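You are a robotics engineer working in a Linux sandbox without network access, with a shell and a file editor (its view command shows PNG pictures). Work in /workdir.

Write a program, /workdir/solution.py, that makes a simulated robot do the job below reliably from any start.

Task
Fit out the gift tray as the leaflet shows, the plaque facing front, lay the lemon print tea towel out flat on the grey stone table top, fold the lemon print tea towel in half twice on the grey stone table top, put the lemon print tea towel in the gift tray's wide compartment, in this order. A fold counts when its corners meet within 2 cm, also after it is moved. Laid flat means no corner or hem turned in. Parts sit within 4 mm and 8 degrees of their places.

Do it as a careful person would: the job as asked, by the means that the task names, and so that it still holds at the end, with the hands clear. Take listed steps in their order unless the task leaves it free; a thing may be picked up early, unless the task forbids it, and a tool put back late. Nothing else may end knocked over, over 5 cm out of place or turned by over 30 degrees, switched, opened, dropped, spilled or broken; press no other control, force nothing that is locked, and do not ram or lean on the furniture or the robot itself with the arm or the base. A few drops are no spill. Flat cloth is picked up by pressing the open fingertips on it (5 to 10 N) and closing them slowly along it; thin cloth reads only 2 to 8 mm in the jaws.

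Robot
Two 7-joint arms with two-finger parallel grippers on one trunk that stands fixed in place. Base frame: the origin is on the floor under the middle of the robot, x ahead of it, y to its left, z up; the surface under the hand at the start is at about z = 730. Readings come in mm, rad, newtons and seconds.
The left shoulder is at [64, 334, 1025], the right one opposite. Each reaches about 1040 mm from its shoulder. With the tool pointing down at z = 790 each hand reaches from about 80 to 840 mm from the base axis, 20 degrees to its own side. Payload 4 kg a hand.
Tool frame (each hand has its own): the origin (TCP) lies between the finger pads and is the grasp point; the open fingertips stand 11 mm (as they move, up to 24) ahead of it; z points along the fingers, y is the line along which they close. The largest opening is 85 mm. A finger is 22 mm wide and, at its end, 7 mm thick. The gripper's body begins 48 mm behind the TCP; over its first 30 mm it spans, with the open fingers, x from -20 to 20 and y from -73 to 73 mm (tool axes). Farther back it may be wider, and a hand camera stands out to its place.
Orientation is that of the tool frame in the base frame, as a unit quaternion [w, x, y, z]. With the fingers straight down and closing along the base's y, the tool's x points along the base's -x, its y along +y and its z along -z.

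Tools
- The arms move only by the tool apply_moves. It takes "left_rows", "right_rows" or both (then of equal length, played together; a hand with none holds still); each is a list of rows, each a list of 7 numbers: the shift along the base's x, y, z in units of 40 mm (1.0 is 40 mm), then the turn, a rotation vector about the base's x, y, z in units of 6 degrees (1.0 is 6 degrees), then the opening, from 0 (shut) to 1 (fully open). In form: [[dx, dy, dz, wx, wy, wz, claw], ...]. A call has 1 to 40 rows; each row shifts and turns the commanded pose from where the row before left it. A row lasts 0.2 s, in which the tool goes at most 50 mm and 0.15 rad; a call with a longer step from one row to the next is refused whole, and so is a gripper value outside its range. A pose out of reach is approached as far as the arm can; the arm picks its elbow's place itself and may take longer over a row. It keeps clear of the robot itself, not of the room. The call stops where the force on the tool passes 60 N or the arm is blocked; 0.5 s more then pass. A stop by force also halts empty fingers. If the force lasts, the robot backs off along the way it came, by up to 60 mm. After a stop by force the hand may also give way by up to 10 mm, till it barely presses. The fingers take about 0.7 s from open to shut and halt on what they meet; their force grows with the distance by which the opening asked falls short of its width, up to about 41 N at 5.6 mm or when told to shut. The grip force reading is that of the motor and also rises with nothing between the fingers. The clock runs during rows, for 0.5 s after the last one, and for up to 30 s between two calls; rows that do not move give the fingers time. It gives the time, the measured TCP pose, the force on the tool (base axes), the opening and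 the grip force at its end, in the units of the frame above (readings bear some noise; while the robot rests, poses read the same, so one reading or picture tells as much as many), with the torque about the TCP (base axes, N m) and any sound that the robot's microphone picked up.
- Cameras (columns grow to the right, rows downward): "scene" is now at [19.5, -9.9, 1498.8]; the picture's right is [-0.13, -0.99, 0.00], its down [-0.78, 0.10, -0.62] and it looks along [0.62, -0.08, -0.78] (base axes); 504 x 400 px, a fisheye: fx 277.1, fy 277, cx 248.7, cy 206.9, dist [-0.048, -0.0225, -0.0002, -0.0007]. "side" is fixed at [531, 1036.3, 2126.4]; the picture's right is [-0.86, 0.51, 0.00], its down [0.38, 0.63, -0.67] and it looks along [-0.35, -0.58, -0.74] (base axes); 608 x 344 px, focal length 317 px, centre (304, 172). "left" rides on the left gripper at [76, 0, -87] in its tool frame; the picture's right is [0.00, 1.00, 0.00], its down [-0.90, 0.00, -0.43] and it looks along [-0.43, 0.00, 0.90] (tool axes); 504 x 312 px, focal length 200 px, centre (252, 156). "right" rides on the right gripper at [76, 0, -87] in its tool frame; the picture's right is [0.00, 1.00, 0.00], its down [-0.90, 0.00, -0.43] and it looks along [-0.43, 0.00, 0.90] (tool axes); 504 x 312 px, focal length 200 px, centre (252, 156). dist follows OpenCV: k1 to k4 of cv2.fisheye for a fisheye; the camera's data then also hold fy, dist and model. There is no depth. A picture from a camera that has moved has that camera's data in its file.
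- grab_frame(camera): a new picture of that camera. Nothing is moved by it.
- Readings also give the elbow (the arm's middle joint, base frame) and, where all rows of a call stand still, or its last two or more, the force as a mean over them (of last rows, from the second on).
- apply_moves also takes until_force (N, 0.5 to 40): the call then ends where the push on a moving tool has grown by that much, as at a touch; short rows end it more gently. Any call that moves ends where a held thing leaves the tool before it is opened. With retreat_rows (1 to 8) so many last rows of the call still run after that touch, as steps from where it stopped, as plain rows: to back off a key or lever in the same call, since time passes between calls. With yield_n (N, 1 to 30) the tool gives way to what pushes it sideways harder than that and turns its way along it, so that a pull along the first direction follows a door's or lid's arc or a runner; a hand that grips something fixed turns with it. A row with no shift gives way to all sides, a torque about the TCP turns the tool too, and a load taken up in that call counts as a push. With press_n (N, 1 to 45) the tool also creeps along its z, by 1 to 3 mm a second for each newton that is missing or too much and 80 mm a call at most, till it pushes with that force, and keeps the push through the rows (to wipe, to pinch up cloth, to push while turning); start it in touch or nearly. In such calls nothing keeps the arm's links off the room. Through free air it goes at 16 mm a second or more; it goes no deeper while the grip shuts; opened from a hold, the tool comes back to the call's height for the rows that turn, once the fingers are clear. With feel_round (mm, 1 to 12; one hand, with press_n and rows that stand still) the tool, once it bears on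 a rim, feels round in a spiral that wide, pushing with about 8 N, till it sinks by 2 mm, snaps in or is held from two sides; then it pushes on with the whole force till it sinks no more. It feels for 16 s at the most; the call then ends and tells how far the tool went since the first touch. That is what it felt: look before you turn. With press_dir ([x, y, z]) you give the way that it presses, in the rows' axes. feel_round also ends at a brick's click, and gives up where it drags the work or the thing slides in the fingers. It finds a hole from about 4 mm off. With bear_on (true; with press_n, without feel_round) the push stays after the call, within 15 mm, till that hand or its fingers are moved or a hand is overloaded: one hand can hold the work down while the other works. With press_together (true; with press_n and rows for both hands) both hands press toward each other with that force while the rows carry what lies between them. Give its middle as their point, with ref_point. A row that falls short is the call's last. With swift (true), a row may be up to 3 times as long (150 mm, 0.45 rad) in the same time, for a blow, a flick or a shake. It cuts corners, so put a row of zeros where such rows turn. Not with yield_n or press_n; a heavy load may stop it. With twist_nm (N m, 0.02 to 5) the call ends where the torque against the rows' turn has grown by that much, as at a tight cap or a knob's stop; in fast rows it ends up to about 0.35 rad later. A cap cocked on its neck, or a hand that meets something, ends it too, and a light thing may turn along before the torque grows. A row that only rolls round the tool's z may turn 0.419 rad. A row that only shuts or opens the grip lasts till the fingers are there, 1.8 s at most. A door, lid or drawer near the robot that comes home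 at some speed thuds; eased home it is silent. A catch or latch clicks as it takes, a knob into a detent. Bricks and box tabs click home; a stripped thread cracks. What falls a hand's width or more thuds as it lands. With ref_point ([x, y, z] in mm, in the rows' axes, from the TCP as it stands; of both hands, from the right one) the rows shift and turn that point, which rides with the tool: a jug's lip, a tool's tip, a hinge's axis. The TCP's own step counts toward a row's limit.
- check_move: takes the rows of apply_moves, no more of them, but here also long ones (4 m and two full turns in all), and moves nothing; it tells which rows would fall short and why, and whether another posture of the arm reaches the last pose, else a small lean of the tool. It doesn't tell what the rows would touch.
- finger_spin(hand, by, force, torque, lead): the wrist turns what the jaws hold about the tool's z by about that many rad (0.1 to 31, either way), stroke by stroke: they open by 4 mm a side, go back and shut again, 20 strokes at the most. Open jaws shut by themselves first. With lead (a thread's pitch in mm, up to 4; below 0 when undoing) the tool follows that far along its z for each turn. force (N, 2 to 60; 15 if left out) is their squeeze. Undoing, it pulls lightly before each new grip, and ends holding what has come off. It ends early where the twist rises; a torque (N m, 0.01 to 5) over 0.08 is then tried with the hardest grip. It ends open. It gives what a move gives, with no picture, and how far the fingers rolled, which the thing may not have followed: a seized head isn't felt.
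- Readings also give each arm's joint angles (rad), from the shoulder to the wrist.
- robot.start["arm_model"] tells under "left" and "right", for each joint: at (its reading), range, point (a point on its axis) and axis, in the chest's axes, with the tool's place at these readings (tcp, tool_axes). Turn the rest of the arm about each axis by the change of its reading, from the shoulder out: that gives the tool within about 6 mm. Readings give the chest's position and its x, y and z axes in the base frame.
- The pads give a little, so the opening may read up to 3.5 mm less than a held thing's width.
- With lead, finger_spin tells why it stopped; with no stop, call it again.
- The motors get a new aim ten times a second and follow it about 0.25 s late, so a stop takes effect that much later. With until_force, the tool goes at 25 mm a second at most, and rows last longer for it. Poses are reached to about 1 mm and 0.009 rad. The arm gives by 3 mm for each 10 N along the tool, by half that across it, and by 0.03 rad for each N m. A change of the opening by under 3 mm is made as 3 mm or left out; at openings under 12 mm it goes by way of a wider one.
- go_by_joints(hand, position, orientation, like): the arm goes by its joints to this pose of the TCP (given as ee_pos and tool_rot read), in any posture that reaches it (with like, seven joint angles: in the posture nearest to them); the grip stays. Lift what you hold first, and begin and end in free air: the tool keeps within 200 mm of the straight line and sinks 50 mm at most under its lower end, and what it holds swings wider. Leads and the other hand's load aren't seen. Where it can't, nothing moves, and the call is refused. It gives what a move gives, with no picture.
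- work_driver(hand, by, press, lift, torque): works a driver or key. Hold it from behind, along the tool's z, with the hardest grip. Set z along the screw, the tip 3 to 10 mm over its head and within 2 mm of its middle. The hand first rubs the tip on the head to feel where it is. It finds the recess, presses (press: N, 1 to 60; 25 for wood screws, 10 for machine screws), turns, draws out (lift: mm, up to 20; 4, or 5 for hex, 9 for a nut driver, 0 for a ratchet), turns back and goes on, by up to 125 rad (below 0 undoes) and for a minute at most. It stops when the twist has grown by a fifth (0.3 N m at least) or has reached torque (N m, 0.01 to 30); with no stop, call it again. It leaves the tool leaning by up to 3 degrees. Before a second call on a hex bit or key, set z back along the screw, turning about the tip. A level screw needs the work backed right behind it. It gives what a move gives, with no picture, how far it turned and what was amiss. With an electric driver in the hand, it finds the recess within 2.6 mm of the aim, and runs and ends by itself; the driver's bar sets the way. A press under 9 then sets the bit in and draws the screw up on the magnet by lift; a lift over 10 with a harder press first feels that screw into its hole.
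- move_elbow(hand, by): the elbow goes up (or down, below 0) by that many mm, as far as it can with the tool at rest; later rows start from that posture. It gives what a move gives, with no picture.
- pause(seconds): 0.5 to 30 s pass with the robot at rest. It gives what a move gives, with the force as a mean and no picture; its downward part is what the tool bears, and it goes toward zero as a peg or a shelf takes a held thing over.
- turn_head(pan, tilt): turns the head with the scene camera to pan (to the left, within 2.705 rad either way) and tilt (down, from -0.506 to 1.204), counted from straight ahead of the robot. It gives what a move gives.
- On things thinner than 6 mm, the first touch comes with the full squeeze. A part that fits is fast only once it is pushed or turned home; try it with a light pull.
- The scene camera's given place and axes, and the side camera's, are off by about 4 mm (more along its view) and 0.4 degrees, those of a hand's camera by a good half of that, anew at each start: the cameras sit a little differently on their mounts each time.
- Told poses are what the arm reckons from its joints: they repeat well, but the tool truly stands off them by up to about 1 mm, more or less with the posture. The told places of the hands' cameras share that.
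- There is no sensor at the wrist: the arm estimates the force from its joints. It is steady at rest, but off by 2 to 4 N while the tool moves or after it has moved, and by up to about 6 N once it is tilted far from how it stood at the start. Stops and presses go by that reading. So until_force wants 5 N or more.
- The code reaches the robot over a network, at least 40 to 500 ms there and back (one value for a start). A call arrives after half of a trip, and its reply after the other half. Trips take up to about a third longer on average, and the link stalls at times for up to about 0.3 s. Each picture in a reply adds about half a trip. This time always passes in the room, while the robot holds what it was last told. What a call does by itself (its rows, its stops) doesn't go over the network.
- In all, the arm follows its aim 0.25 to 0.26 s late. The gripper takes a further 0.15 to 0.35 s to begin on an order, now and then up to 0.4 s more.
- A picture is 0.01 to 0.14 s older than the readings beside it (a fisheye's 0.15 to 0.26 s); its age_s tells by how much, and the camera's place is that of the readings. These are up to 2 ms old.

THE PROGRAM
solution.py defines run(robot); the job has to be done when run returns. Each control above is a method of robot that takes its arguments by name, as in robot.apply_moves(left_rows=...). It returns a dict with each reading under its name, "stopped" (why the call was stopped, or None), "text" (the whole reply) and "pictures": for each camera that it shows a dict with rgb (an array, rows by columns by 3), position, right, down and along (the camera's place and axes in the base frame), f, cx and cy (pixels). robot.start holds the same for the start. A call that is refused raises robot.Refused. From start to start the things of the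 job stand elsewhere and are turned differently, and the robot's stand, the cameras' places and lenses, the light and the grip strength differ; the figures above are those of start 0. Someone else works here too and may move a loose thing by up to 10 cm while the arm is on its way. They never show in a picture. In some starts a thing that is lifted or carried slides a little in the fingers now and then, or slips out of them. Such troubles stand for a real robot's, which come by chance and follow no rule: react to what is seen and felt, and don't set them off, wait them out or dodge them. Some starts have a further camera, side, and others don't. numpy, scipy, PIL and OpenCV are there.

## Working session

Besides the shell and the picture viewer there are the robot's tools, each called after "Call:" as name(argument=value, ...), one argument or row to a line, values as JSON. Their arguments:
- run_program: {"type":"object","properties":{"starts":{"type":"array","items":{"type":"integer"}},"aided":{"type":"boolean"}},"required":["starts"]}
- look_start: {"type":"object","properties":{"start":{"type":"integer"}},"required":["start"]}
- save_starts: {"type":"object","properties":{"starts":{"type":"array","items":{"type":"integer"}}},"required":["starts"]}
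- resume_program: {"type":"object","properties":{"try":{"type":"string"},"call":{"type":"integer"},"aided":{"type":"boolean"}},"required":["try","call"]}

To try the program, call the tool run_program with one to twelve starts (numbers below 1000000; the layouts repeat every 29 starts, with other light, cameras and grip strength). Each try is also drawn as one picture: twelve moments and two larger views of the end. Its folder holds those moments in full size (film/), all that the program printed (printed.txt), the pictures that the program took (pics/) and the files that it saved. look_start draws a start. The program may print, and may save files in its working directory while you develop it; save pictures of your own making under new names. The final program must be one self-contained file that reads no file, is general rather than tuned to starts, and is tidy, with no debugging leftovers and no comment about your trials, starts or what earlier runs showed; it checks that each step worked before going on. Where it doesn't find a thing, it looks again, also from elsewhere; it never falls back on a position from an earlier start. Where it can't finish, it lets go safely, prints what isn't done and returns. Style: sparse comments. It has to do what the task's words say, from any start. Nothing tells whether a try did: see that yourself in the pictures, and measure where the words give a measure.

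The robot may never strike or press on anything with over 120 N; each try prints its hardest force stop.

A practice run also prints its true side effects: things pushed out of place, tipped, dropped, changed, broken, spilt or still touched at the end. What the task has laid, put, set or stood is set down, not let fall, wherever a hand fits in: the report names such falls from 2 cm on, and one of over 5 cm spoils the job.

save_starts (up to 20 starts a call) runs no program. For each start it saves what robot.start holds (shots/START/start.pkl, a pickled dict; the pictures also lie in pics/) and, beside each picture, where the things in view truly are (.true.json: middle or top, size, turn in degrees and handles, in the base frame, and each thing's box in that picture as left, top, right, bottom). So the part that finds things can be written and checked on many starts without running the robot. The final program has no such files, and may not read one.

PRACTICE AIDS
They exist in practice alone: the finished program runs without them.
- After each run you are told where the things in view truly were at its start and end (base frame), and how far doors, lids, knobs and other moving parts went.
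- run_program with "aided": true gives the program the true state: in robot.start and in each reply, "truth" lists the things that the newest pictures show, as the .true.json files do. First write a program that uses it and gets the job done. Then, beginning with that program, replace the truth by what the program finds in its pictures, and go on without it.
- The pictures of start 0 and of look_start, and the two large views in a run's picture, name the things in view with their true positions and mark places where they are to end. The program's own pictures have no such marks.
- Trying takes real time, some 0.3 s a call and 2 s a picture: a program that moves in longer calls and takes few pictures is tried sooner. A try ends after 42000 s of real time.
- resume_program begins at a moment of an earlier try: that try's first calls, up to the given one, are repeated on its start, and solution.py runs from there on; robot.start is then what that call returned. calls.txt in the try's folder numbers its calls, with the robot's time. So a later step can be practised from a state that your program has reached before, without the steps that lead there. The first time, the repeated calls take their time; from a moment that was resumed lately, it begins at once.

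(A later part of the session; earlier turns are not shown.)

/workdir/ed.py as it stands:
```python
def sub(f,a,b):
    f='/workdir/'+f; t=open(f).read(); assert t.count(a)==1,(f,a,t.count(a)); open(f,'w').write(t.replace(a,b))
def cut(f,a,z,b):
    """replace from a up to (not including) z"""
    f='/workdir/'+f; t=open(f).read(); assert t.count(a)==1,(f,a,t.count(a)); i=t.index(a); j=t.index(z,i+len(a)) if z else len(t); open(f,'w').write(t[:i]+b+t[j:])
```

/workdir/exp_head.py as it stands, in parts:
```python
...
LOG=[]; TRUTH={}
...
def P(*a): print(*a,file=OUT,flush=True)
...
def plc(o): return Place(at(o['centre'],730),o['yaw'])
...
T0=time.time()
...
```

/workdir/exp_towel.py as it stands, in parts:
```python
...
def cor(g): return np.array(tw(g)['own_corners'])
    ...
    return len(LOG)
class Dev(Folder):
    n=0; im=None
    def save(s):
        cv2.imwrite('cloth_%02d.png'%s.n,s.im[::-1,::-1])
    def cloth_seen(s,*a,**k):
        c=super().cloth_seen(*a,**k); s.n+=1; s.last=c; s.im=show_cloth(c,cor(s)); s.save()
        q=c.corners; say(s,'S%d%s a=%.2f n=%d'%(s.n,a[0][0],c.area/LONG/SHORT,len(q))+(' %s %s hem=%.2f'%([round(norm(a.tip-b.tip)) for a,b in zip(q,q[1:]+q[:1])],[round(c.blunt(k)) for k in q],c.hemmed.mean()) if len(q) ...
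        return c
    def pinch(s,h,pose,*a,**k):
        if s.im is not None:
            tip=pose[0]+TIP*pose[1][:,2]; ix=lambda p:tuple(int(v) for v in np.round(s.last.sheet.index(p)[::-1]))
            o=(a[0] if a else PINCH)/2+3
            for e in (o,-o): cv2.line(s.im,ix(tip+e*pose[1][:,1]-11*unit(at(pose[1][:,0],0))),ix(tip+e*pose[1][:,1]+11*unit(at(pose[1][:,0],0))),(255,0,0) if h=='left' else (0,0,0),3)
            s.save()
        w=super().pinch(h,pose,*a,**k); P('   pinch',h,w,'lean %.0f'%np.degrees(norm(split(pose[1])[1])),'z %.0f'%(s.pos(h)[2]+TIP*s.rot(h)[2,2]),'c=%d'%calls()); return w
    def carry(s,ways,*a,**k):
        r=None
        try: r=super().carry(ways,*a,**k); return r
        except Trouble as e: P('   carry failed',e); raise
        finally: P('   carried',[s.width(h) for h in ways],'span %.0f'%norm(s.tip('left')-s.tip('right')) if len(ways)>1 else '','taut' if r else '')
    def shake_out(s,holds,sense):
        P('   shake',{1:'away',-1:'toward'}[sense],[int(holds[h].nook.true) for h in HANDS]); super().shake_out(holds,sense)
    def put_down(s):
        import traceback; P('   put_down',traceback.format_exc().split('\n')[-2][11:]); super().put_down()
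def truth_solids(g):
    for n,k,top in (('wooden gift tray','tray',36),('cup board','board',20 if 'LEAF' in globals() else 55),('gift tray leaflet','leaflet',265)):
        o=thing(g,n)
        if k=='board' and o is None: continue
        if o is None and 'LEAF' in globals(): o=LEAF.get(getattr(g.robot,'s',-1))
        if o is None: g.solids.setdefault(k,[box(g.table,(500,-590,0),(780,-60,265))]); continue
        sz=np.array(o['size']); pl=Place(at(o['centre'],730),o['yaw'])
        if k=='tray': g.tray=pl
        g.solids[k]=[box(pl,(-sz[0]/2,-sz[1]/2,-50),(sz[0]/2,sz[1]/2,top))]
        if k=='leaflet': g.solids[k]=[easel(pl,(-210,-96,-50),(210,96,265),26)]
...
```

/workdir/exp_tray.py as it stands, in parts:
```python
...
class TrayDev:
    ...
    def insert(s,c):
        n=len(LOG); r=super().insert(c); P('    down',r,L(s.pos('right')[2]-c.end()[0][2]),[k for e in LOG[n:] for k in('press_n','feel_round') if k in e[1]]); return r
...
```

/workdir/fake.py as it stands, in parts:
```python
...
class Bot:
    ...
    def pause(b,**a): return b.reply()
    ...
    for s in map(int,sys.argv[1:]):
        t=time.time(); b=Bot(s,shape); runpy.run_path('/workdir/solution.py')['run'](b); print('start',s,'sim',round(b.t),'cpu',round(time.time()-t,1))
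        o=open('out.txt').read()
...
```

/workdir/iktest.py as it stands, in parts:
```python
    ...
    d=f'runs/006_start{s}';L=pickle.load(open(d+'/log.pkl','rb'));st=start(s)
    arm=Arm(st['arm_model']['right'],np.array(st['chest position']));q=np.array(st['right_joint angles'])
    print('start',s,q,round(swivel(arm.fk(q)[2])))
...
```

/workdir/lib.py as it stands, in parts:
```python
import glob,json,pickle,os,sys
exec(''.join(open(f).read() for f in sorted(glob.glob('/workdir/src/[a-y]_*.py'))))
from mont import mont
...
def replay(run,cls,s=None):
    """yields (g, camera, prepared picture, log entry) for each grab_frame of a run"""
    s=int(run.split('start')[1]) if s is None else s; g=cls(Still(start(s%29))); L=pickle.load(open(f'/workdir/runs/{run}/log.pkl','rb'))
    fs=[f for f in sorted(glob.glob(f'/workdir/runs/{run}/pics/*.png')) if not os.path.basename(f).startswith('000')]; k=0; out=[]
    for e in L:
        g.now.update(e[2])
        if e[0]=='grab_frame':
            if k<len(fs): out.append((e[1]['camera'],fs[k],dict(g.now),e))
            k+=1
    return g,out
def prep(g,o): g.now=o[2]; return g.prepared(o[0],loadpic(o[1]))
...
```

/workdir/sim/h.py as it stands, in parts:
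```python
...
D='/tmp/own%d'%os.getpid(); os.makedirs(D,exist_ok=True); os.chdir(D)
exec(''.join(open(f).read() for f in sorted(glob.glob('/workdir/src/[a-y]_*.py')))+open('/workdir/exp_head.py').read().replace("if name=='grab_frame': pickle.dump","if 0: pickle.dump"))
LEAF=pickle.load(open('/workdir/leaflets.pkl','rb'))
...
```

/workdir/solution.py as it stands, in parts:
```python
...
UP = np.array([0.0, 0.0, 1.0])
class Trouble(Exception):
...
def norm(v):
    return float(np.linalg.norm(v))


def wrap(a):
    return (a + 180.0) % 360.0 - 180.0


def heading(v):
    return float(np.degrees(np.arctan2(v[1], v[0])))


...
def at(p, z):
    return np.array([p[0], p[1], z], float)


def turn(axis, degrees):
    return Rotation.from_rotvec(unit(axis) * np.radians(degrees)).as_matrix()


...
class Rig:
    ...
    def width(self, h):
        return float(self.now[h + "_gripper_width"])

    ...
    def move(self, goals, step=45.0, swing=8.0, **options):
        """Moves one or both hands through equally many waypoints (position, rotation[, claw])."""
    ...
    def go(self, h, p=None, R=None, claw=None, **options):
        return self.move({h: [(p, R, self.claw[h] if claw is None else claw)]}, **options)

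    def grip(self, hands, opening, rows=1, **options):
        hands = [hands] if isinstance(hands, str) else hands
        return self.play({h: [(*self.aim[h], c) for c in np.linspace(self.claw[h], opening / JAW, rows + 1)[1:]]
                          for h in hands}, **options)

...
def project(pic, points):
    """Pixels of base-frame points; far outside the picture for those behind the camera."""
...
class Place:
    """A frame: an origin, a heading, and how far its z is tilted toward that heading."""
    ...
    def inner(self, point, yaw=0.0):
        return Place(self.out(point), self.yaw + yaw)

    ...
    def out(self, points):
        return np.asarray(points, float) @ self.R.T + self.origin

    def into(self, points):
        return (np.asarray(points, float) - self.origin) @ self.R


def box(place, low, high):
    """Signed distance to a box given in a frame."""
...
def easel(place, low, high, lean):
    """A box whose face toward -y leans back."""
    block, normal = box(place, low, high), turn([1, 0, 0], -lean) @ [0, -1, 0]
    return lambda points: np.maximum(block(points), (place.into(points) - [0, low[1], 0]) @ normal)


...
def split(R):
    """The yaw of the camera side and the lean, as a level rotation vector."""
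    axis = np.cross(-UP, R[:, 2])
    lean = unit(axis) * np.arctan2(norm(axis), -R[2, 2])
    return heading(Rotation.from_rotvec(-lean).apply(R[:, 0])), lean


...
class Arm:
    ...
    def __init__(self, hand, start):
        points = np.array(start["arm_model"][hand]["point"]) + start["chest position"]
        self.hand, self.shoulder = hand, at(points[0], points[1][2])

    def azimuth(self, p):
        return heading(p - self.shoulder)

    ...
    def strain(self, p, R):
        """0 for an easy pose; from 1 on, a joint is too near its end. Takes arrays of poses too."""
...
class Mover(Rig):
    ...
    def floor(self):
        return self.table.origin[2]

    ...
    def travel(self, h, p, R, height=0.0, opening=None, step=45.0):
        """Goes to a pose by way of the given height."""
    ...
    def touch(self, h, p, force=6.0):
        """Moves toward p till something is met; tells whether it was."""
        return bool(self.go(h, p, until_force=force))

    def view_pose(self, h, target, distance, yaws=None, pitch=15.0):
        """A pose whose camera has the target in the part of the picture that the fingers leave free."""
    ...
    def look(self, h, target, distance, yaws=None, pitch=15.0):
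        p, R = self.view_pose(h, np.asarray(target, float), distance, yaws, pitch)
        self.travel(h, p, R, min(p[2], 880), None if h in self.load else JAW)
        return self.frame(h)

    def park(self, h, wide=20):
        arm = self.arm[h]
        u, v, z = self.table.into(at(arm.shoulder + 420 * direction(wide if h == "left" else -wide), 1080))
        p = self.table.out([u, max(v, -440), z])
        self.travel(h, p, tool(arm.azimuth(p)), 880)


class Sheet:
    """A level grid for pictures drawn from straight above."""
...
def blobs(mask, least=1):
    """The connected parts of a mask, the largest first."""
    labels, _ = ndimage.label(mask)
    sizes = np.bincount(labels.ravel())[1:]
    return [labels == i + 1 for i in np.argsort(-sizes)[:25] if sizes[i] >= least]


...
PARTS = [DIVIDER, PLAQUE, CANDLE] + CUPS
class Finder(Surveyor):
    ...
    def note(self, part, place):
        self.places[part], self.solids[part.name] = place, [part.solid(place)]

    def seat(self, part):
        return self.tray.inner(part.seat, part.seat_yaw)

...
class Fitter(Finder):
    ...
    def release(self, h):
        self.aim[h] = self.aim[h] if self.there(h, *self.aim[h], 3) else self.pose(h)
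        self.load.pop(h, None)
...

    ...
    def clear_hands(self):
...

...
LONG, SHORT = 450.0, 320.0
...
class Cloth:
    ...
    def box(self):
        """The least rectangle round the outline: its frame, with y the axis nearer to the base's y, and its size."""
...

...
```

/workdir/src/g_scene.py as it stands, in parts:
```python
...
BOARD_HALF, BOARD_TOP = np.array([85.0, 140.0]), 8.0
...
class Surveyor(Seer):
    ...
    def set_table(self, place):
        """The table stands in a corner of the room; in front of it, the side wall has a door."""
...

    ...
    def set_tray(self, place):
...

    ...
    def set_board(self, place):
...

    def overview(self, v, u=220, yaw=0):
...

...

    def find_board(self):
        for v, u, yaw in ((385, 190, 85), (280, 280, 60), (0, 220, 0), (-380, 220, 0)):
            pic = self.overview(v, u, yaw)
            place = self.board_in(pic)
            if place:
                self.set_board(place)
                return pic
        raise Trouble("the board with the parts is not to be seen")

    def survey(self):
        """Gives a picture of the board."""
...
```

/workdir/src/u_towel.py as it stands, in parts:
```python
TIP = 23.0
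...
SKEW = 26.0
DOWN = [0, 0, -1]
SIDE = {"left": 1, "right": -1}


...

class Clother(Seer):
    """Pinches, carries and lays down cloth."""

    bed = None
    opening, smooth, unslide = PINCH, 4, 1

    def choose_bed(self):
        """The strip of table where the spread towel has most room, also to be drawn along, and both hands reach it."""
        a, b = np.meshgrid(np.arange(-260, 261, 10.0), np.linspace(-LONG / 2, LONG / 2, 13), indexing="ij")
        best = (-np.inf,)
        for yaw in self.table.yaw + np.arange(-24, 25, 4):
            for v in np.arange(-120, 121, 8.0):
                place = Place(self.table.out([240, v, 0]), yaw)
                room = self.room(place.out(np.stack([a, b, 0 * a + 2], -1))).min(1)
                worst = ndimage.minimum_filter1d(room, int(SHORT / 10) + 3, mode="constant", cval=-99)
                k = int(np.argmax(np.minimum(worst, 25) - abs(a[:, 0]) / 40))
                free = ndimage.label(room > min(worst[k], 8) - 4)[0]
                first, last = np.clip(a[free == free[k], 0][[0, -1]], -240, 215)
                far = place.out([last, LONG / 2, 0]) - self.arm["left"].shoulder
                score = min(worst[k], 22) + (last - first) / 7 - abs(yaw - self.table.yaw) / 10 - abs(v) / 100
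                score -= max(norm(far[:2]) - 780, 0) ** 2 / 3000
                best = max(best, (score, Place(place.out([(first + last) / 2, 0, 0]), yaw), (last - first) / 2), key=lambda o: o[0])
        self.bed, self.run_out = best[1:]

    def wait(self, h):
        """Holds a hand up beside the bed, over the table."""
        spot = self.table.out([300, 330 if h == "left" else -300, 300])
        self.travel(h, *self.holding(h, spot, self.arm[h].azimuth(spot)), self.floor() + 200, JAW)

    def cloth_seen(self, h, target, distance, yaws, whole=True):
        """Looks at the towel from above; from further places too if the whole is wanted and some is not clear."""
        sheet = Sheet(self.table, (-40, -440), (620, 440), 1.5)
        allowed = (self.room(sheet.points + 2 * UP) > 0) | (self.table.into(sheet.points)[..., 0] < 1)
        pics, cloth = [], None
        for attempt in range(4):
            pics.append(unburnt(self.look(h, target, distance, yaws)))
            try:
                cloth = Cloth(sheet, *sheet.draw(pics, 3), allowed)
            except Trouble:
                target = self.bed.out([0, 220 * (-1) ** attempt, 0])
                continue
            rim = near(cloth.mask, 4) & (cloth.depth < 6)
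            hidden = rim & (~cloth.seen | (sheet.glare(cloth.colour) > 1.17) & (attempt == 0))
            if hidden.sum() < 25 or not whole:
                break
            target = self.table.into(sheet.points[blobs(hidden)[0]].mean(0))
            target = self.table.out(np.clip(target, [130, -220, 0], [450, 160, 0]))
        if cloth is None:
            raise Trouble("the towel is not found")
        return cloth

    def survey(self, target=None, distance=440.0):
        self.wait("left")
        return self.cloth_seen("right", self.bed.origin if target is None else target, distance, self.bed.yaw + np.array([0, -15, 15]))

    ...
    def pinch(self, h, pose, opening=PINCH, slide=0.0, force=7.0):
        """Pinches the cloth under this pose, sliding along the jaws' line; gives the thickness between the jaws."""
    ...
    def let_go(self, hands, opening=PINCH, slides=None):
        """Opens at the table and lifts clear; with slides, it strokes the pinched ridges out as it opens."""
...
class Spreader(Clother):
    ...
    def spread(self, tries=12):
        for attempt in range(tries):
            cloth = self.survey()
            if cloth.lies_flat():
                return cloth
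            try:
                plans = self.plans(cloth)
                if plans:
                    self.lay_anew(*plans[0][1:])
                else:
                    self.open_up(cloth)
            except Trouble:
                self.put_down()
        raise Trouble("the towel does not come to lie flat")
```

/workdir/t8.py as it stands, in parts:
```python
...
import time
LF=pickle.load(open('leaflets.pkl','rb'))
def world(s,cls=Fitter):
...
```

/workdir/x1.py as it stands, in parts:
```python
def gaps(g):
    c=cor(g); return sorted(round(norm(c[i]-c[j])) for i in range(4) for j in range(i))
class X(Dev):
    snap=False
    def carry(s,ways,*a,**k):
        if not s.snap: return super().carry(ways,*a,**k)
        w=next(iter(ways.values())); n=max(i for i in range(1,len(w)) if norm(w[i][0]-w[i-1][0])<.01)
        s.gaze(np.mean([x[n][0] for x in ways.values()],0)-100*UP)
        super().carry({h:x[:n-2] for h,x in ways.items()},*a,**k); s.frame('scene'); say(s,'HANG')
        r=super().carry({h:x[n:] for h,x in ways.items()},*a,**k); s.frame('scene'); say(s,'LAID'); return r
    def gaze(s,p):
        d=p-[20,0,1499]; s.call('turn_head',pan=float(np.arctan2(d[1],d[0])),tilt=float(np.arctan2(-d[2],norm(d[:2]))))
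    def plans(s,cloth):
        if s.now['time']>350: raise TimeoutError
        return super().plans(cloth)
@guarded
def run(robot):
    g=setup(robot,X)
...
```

View /tmp/a.png

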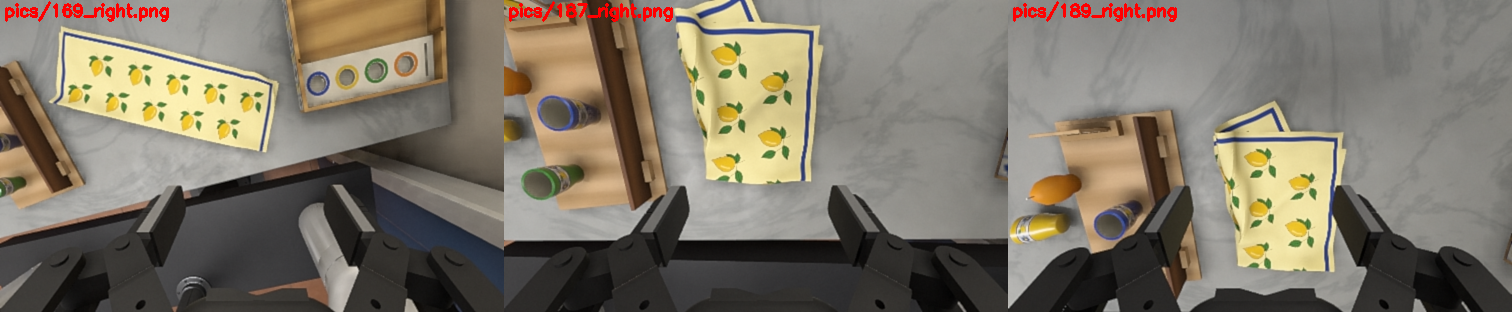

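```bash
cd /workdir && python3 - <<'E'
from ed import *
sub('src/u_towel.py','class Clother(Seer):','class Clother(Fitter):')
sub('src/u_towel.py','def survey(self, target=None','def view_bed(self, target=None')
sub('src/u_towel.py','cloth = self.survey()','cloth = self.view_bed()')
cut('src/u_towel.py','    def choose_bed(self):','    def wait(','''    def slide_board(self, goal):
        """Slides the empty board to another place by the plaque's holder."""
        h, start = "left", self.board
        stops = [Place(start.origin + t * (goal.origin - start.origin), start.yaw + t * wrap(goal.yaw - start.yaw)) for t in np.linspace(0, 1, 4)]
        ways = [[(stop.out(HOLDER - TIP * R[:, 2]), stop.R @ R) for stop in stops]
                for R in (tool(side, pitch) for pitch in (0, -15, 15, -30, 30) for side in (0, 180))]
        way = min(ways, key=lambda way: max(0.5, *(self.arm[h].strain(*pose) for pose in way)))
        self.park("right")
        self.travel(h, way[0][0] + 30 * UP, way[0][1], self.floor() + 130, 50)
        self.touch(h, way[0][0], 10)
        self.grip(h, 0)
        if self.width(h) > 12:
            self.move({h: [(p + self.aim[h][0] - way[0][0], R) for p, R in way[1:]]}, step=14, swing=3)
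        self.release(h)
        self.park(h, 55)

    def shift_board(self, goal):
        for attempt in range(3):
            self.find_board(self.board.origin)
            if norm(self.board.origin - goal.origin) < 15 and abs(wrap(self.board.yaw - goal.yaw)) < 10:
                return
            try:
                self.slide_board(goal)
                self.set_board(goal)
            except Trouble:
                self.clear_hands()
        raise Trouble("the board does not slide")

    def choose_bed(self):
        """The strip of table where the spread towel has room, also to be drawn along, and both hands reach it best."""
        a, b = np.meshgrid(np.arange(-260, 261, 10.0), np.linspace(-LONG / 2, LONG / 2, 13), indexing="ij")
        best = (-np.inf,)
        for v in np.arange(-100, 201, 10.0):
            place = self.table.inner([240, v, 0])
            room = self.room(place.out(np.stack([a, b, 0 * a + 2], -1)), ("tray", "board", "leaflet")).min(1)
            last = a[np.argmax((room < 8) | (a[:, 0] > 235)), 0]
            far = place.out([last, LONG / 2, 0]) - self.arm["left"].shoulder
            score = min(room[a[:, 0] < 170].min(), 50) + last / 7 - abs(place.origin[1]) / 20 - max(norm(far[:2]) - 740, 0) / 3
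            best = max(best, (score, place.inner([last / 2 - 115, 0, 0]), last / 2 + 115), key=lambda o: o[0])
        self.bed, self.run_out = best[1:]

''')
sub('src/u_towel.py','DOWN = [0, 0, -1]\n','DOWN = [0, 0, -1]\nHOLDER = np.array([-27.6, 121.5, BOARD_TOP + 2])\n')
sub('src/u_towel.py','''        spot = self.table.out([300, 330 if h == "left" else -300, 300])''','''        spot = self.bed.out([60, SIDE[h] * 340, 300])''')
sub('src/u_towel.py','Sheet(self.table, (-40, -440), (620, 440), 1.5)','Sheet(self.table, (-40, -380), (620, 500), 1.5)')
sub('src/u_towel.py','''            target = self.table.into(sheet.points[blobs(hidden)[0]].mean(0))
            target = self.table.out(np.clip(target, [130, -220, 0], [450, 160, 0]))''','''            target = self.bed.into(sheet.points[blobs(hidden)[0]].mean(0))
            target = self.bed.out(np.clip(target, [-110, -220, 0], [210, 160, 0]))''')
cut('src/g_scene.py','    def find_board(self):','            pic = self.overview(v, u, yaw)','''    def find_board(self, last=None):
        first = 385 if last is None else self.table.into(last)[1]
        for v, u, yaw in ((first, 190, 85), (300, 280, 60), (0, 220, 0), (-380, 220, 0)):
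''')
E
cat > build.py <<'E'
"""build.py EXP [RUN CALL]: solution.py from src + dev wrappers; embeds the state of RUN at CALL for a resume"""
import sys,glob,pickle,base64
txt=''.join(open(f).read() for f in sorted(glob.glob('src/[a-y]_*.py')))
state=None
if len(sys.argv)>2:
    from t8 import *
    run,call=sys.argv[2],int(sys.argv[3]); s=int(run.split('start')[1].split('_')[0]); Lg=pickle.load(open(f'runs/{run}/log.pkl','rb'))[:call]
    state=next((e[2]['state'] for e in Lg[::-1] if 'state' in e[2]),None)
    if state is None:
        g=world(s%29); f=lambda p:(p.origin.tolist(),p.yaw); _,F=replay(run,Seer); o=[o for o in F if o[0]=='right'][-4]; prep(g,o)
        state=dict(table=f(g.table),tray=f(g.tray),board=f(g.board),leaflet=f(plc(LF[s%29])),mount=[0]*6,grey={'right':g.grey['right'].tolist()})
    st=start(s%29); state['start']={k:st[k] for k in ('arm_model','chest position','left_joint angles','right_joint angles')}; state['s']=s
txt+='\nSTATE=%r\n'%(state,)
open('solution.py','w').write(txt+''.join(open(f).read() for f in ('exp_head.py','exp_tray.py','exp_towel.py',sys.argv[1])))
E
python3 - <<'E'
import sys; sys.path.insert(0,'/workdir')
from ed import *
sub('exp_towel.py','class Dev(Folder):\n    n=0; im=None\n','''class Dev(TrayDev,Folder):
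    n=0; im=None
    def frame(s,c):
        r=super().frame(c); f=lambda p:(p.origin.tolist(),p.yaw)
        if s.bed: LOG[-1][2]['state']=dict(table=f(s.table),tray=f(s.tray),board=f(s.board),leaflet=f(s.leaflet),bed=f(s.bed),run_out=float(s.run_out),mount=s.mount.tolist(),grey={k:v.tolist() for k,v in s.grey.items()})
        return r
''')
cut('exp_towel.py','def truth_solids',None,'''def gaps(g):
    c=cor(g); return sorted(round(norm(c[i]-c[j])) for i in range(4) for j in range(i))
class Again:
    def __init__(s,robot):
        s.r=robot; s.start=dict(robot.start); s.start.update(robot.pause(seconds=0.5)); now=dict(s.start); s.start.update(STATE['start']); s.now=now
        s.start['pictures']={'scene':{'position':np.array([20,0,1499.])}}; s.start['truth']=robot.start.get('truth')
    def __getattr__(s,k): return getattr(s.r,k)
def resumed(robot,cls=Dev):
    r=Again(robot); g=cls(r); g.now.update(r.now); S=STATE
    g.set_table(Place(*S['table'])); g.set_tray(Place(*S['tray'])); g.set_board(Place(*S['board'])); g.leaflet=Place(*S['leaflet'])
    g.solids["leaflet"]=[easel(g.leaflet,(-215,-104,-50),(215,96,270),26)]; g.mount=np.array(S['mount'],float); g.grey={k:np.array(v) for k,v in S['grey'].items()}
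    if 'bed' in S:
        g.bed,g.run_out=Place(*S['bed']),S['run_out']
        for p in PARTS: g.note(p,g.seat(p))
    else: g.choose_bed()
    return g
''')
E
cat > x3.py <<'E'
TRIALS=[(0,'across',40,3,9,6),(-115,'along',60,0,25,0),(115,'across',40,0,9,6)]
def trial(g,edge,out,kind,opening,roll,force,outside):
    h='right'; az=g.arm[h].azimuth(edge)
    if kind=='across':
        yaw=min(heading(out)+np.array([90,-90]),key=lambda y:abs(wrap(y-az+30))); R=turn(np.cross(UP,out),roll)@tool(yaw)
        point=edge+(outside-opening/2)*out; slide=opening/2*np.sign(R[:,1]@out)
    else:
        R=tool(heading(out)); point=edge-(14-outside)*out; slide=0
    w=g.pinch(h,(at(point,730)-TIP*R[:,2],R),opening,slide,force); p=g.aim[h][0]
    g.go(h,p+50*UP-14*out,step=12); w2=g.width(h); pic=g.frame('left'); g.frame('right')
    P('trial',kind,opening,roll,force,outside,'->',w,w2)
    u,v=project(pic,at(edge,745)).astype(int); cv2.imwrite('trial_%d.png'%len(LOG),cv2.resize(cv2.getRectSubPix(pic['rgb'],(170,130),(int(u),int(v))),None,fx=2.5,fy=2.5,interpolation=cv2.INTER_CUBIC)[...,::-1])
    g.go(h,p+3*UP,step=12); g.let_go([h],opening)
@guarded
def run(robot):
    g=resumed(robot); cloth=g.view_bed(); frame,size=cloth.box(); out=frame.R[:,0]; along=frame.R[:,1]
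    mid=frame.origin+size[0]/2*out
    g.look('left',mid+20*UP,330,[heading(-along)-d for d in (25,15,0)],62)
    for d,*v in TRIALS:
        line=cloth.outline-frame.origin; e=(line@out)[abs(line@along-d)<12].max()
        try: trial(g,frame.origin+d*along+e*out,out,*v)
        except Slipped: P('slipped',v); g.let_go(['right'],40)
    g.view_bed(); P('real %.0f'%(time.time()-T0))
E
cat > t14.py <<'E'
from t8 import *
for s in range(29):
    g=world(s,Folder)
    for p in PARTS: g.note(p,g.seat(p))
    goal=g.table.inner([g.table.into(g.board.origin)[0],495,0],-90); st=g.board
    ways=[[(stop.out(HOLDER-TIP*R[:,2]),stop.R@R) for stop in (st,goal)] for R in (tool(side,pitch) for pitch in (0,-15,15,-30,30) for side in (0,180))]
    c=[max(0.5,*(g.arm['left'].strain(*p) for p in w)) for w in ways]; g.set_board(goal); g.choose_bed()
    try: p,R=g.view_pose('right',g.table.out([190,495,0]),400,g.table.yaw+85+np.array([0,-15,15,-30,30,-45,45,-60,60]),12); v=round(np.degrees(np.arccos(-R[2,2])))
    except Trouble: v=None
    print(s,np.argmin(c),round(min(c),1),g.table.into(g.bed.origin)[:2].round().astype(int).tolist(),int(g.run_out),'y',int(g.bed.origin[1]),v,end=' | ')
E
python3 t14.py; python3 build.py x3.py 012_start10 133; grep -c . solution.py; cat fake.py | head -60
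```

```text
0 0 0.5 [245, 130] 235 y -234 12 | 1 0 0.5 [230, 50] 220 y -26 27 | 2 0 0.5 [245, 130] 235 y -245 12 | 3 0 0.5 [245, 130] 235 y -58 12 | 4 0 0.5 [240, 160] 230 y -245 12 | 5 0 0.5 [245, 130] 235 y -171 12 | 6 0 0.5 [245, 100] 235 y -3 27 | 7 0 0.5 [245, 130] 235 y -167 12 | 8 0 0.5 [245, 70] 235 y 1 27 | 9 0 0.5 [245, 60] 235 y -5 27 | 10 0 0.5 [245, 50] 235 y 2 27 | 11 0 0.5 [245, 130] 235 y -354 12 | 12 0 0.5 [230, 130] 220 y -189 12 | 13 0 0.5 [245, 50] 235 y 14 27 | 14 0 0.5 [245, 130] 235 y -97 12 | 15 0 0.5 [240, 110] 230 y -230 12 | 16 0 0.5 [245, 130] 235 y -107 12 | 17 0 0.5 [240, 130] 230 y -145 12 | 18 0 0.5 [245, 120] 235 y -4 27 | 19 0 0.5 [245, 130] 235 y -246 12 | 20 0 0.5 [245, 130] 235 y -176 12 | 21 0 0.5 [245, 60] 235 y 4 27 | 22 0 0.5 [245, 130] 235 y -281 12 | 23 0 0.5 [245, 60] 235 y 1 27 | 24 0 0.5 [245, 130] 235 y -259 12 | 25 0 0.5 [245, 130] 235 y -224 12 | 26 0 0.5 [245, 130] 235 y -311 12 | 27 0 0.5 [245, 100] 235 y 0 27 | 28 0 0.5 [245, 70] 235 y 27 27 | 1821
"""kinematic stand-in for the robot, to catch errors before a real try"""
import sys,os,runpy,numpy as np,cv2,time
from scipy.spatial.transform import Rotation
import lib
from truth import truth,start
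class Refused(Exception): pass
class Bot:
    Refused=Refused
    def __init__(b,s,shape):
        b.start=dict(start(s)); t=truth(s); b.start['truth']=list(t.values()); b.now={k:v for k,v in b.start.items() if k!='pictures'}; b.t=0; b.shape=shape
        T=t['grey stone table top']; y=T['yaw']-90; b.table=lib.Place(lib.at(T['top'],730)-390*lib.direction(y),y)
        b.arm={h:lib.Arm(h,b.start) for h in lib.HANDS}; b.worst=0
    def pose(b,h):
        w,x,y,z=b.now[h+'_tool_rot']; return np.array(b.now[h+'_ee_pos'],float),Rotation.from_quat([x,y,z,w]).as_matrix()
    def reply(b,**k): b.now['time']=b.t; return dict(b.now,**{'text':'','stopped':None,'pictures':{},**k})
    def apply_moves(b,**a):
        stop=None
        for h in lib.HANDS:
            rows=a.get(h+'_rows')
            if not rows: continue
            p,R=b.pose(h); assert len(rows)<=40
            for r in rows:
                r=np.array(r); assert np.linalg.norm(r[:3])*40<=50.01 and np.linalg.norm(r[3:6])*6<=8.6,r
                p=p+r[:3]*40; R=Rotation.from_rotvec(np.radians(r[3:6]*6)).as_matrix()@R
                s=b.arm[h].strain(p,R)
                if s>1.25 and b.t>6: print('   strain',h,round(float(s),1),b.table.into(p).round(),round(lib.split(R)[0]),round(np.degrees(lib.norm(lib.split(R)[1]))))
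            if 'until_force' in a: p=p+[0,0,14]; stop='touch'
            x,y,z,w=Rotation.from_matrix(R).as_quat(); b.now[h+'_ee_pos']=p.tolist(); b.now[h+'_tool_rot']=[w,x,y,z]
            b.now[h+'_gripper_width']=max(rows[-1][6]*85,2.7); b.now[h+'_elbow']=b.arm[h].elbow(p-310*R[:,2]).tolist(); n=len(rows)
        b.t+=n*.2+.5
        return b.reply(stopped=stop)
    def move_elbow(b,**a): return b.reply()
    def turn_head(b,**a): return b.reply()
    def pause(b,**a): return b.reply()
    def grab_frame(b,camera):
        pic=dict(b.start['pictures'][camera])
        if camera in lib.HANDS:
            p,R=b.pose(camera); pic.update(position=p+R@lib.CAMERA_AT,right=R[:,1],down=R@lib.unit([-.9,0,-.43]),along=R@lib.unit([-.43,0,.9]))
            q=b.table.into(lib.on_level(pic,lib.pixels(pic),733)); im=np.full(pic['rgb'].shape,160,np.uint8)
            c,half=b.shape(b); d=np.minimum(half[0]-abs(q[...,0]-c[0]),half[1]-abs(q[...,1]-c[1]))
            im[d>0]=(240,235,185); im[abs(d-13)<3]=(60,70,150); im[(d>30)&(np.hypot(q[...,0]%70-35,q[...,1]%70-35)<13)]=(230,210,40); pic['rgb']=cv2.GaussianBlur(im,(0,0),.6)
        return b.reply(pictures={camera:pic})
if __name__=='__main__':
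    os.makedirs('/tmp/fk',exist_ok=True); os.chdir('/tmp/fk')
    def shape(b):
        if b.t<40: return (200,0),(90,150)
        if b.t<85: return (240,0),(155,205)
        return (240,0),((160,225) if b.t<135 else (80,225))
    for s in map(int,sys.argv[1:]):
        t=time.time(); b=Bot(s,shape); runpy.run_path('/workdir/solution.py')['run'](b); print('start',s,'sim',round(b.t),'cpu',round(time.time()-t,1))
        o=open('out.txt').read()
        if 'Error' in o or 'Trouble' in o or os.environ.get('V'): print(o[-int(os.environ.get('V',600)):])
```

```bash
cd /workdir && ls && wc -l src/* && cat build.py && cat x3.py
```

```text
base0.py
build.py
cm.py
dev.py
ed.py
exp_head.py
exp_towel.py
exp_tray.py
fake.py
iktest.py
keep
leaflets.pkl
lg.py
lg2.py
lib.py
lt.py
mont.py
old
out.txt
pics
runs
shots
show.py
sim
solution.py
src
src_bak014
start0
summ.py
summ.txt
sv.py
t1.py
t10.py
t11.py
t12.py
t13.py
t14.py
t2.py
t3.py
t4.py
t5.py
t6.py
t7.py
t8.py
t9.py
truth.py
v
x1.py
x2.py
x3.py
   156 src/a_rig.py
    35 src/b_cam.py
   159 src/c_arm.py
   145 src/d_motion.py
   139 src/e_see.py
    94 src/f_fit.py
   203 src/g_scene.py
   232 src/h_parts.py
   225 src/i_fitter.py
   151 src/t_cloth.py
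   378 src/u_towel.py
   103 src/v_fold.py
  2020 total
"""build.py EXP [RUN CALL]: solution.py from src + dev wrappers; embeds the state of RUN at CALL for a resume"""
import sys,glob,pickle,base64
txt=''.join(open(f).read() for f in sorted(glob.glob('src/[a-y]_*.py')))
state=None
if len(sys.argv)>2:
    from t8 import *
    run,call=sys.argv[2],int(sys.argv[3]); s=int(run.split('start')[1].split('_')[0]); Lg=pickle.load(open(f'runs/{run}/log.pkl','rb'))[:call]
    state=next((e[2]['state'] for e in Lg[::-1] if 'state' in e[2]),None)
    if state is None:
        g=world(s%29); f=lambda p:(p.origin.tolist(),p.yaw); _,F=replay(run,Seer); o=[o for o in F if o[0]=='right'][-4]; prep(g,o)
        state=dict(table=f(g.table),tray=f(g.tray),board=f(g.board),leaflet=f(plc(LF[s%29])),mount=[0]*6,grey={'right':g.grey['right'].tolist()})
    st=start(s%29); state['start']={k:st[k] for k in ('arm_model','chest position','left_joint angles','right_joint angles')}; state['s']=s
txt+='\nSTATE=%r\n'%(state,)
open('solution.py','w').write(txt+''.join(open(f).read() for f in ('exp_head.py','exp_tray.py','exp_towel.py',sys.argv[1])))
TRIALS=[(0,'across',40,3,9,6),(-115,'along',60,0,25,0),(115,'across',40,0,9,6)]
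def trial(g,edge,out,kind,opening,roll,force,outside):
    h='right'; az=g.arm[h].azimuth(edge)
    if kind=='across':
        yaw=min(heading(out)+np.array([90,-90]),key=lambda y:abs(wrap(y-az+30))); R=turn(np.cross(UP,out),roll)@tool(yaw)
        point=edge+(outside-opening/2)*out; slide=opening/2*np.sign(R[:,1]@out)
    else:
        R=tool(heading(out)); point=edge-(14-outside)*out; slide=0
    w=g.pinch(h,(at(point,730)-TIP*R[:,2],R),opening,slide,force); p=g.aim[h][0]
    g.go(h,p+50*UP-14*out,step=12); w2=g.width(h); pic=g.frame('left'); g.frame('right')
    P('trial',kind,opening,roll,force,outside,'->',w,w2)
    u,v=project(pic,at(edge,745)).astype(int); cv2.imwrite('trial_%d.png'%len(LOG),cv2.resize(cv2.getRectSubPix(pic['rgb'],(170,130),(int(u),int(v))),None,fx=2.5,fy=2.5,interpolation=cv2.INTER_CUBIC)[...,::-1])
    g.go(h,p+3*UP,step=12); g.let_go([h],opening)
@guarded
def run(robot):
    g=resumed(robot); cloth=g.view_bed(); frame,size=cloth.box(); out=frame.R[:,0]; along=frame.R[:,1]
    mid=frame.origin+size[0]/2*out
    g.look('left',mid+20*UP,330,[heading(-along)-d for d in (25,15,0)],62)
    for d,*v in TRIALS:
        line=cloth.outline-frame.origin; e=(line@out)[abs(line@along-d)<12].max()
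        try: trial(g,frame.origin+d*along+e*out,out,*v)
        except Slipped: P('slipped',v); g.let_go(['right'],40)
    g.view_bed(); P('real %.0f'%(time.time()-T0))
```

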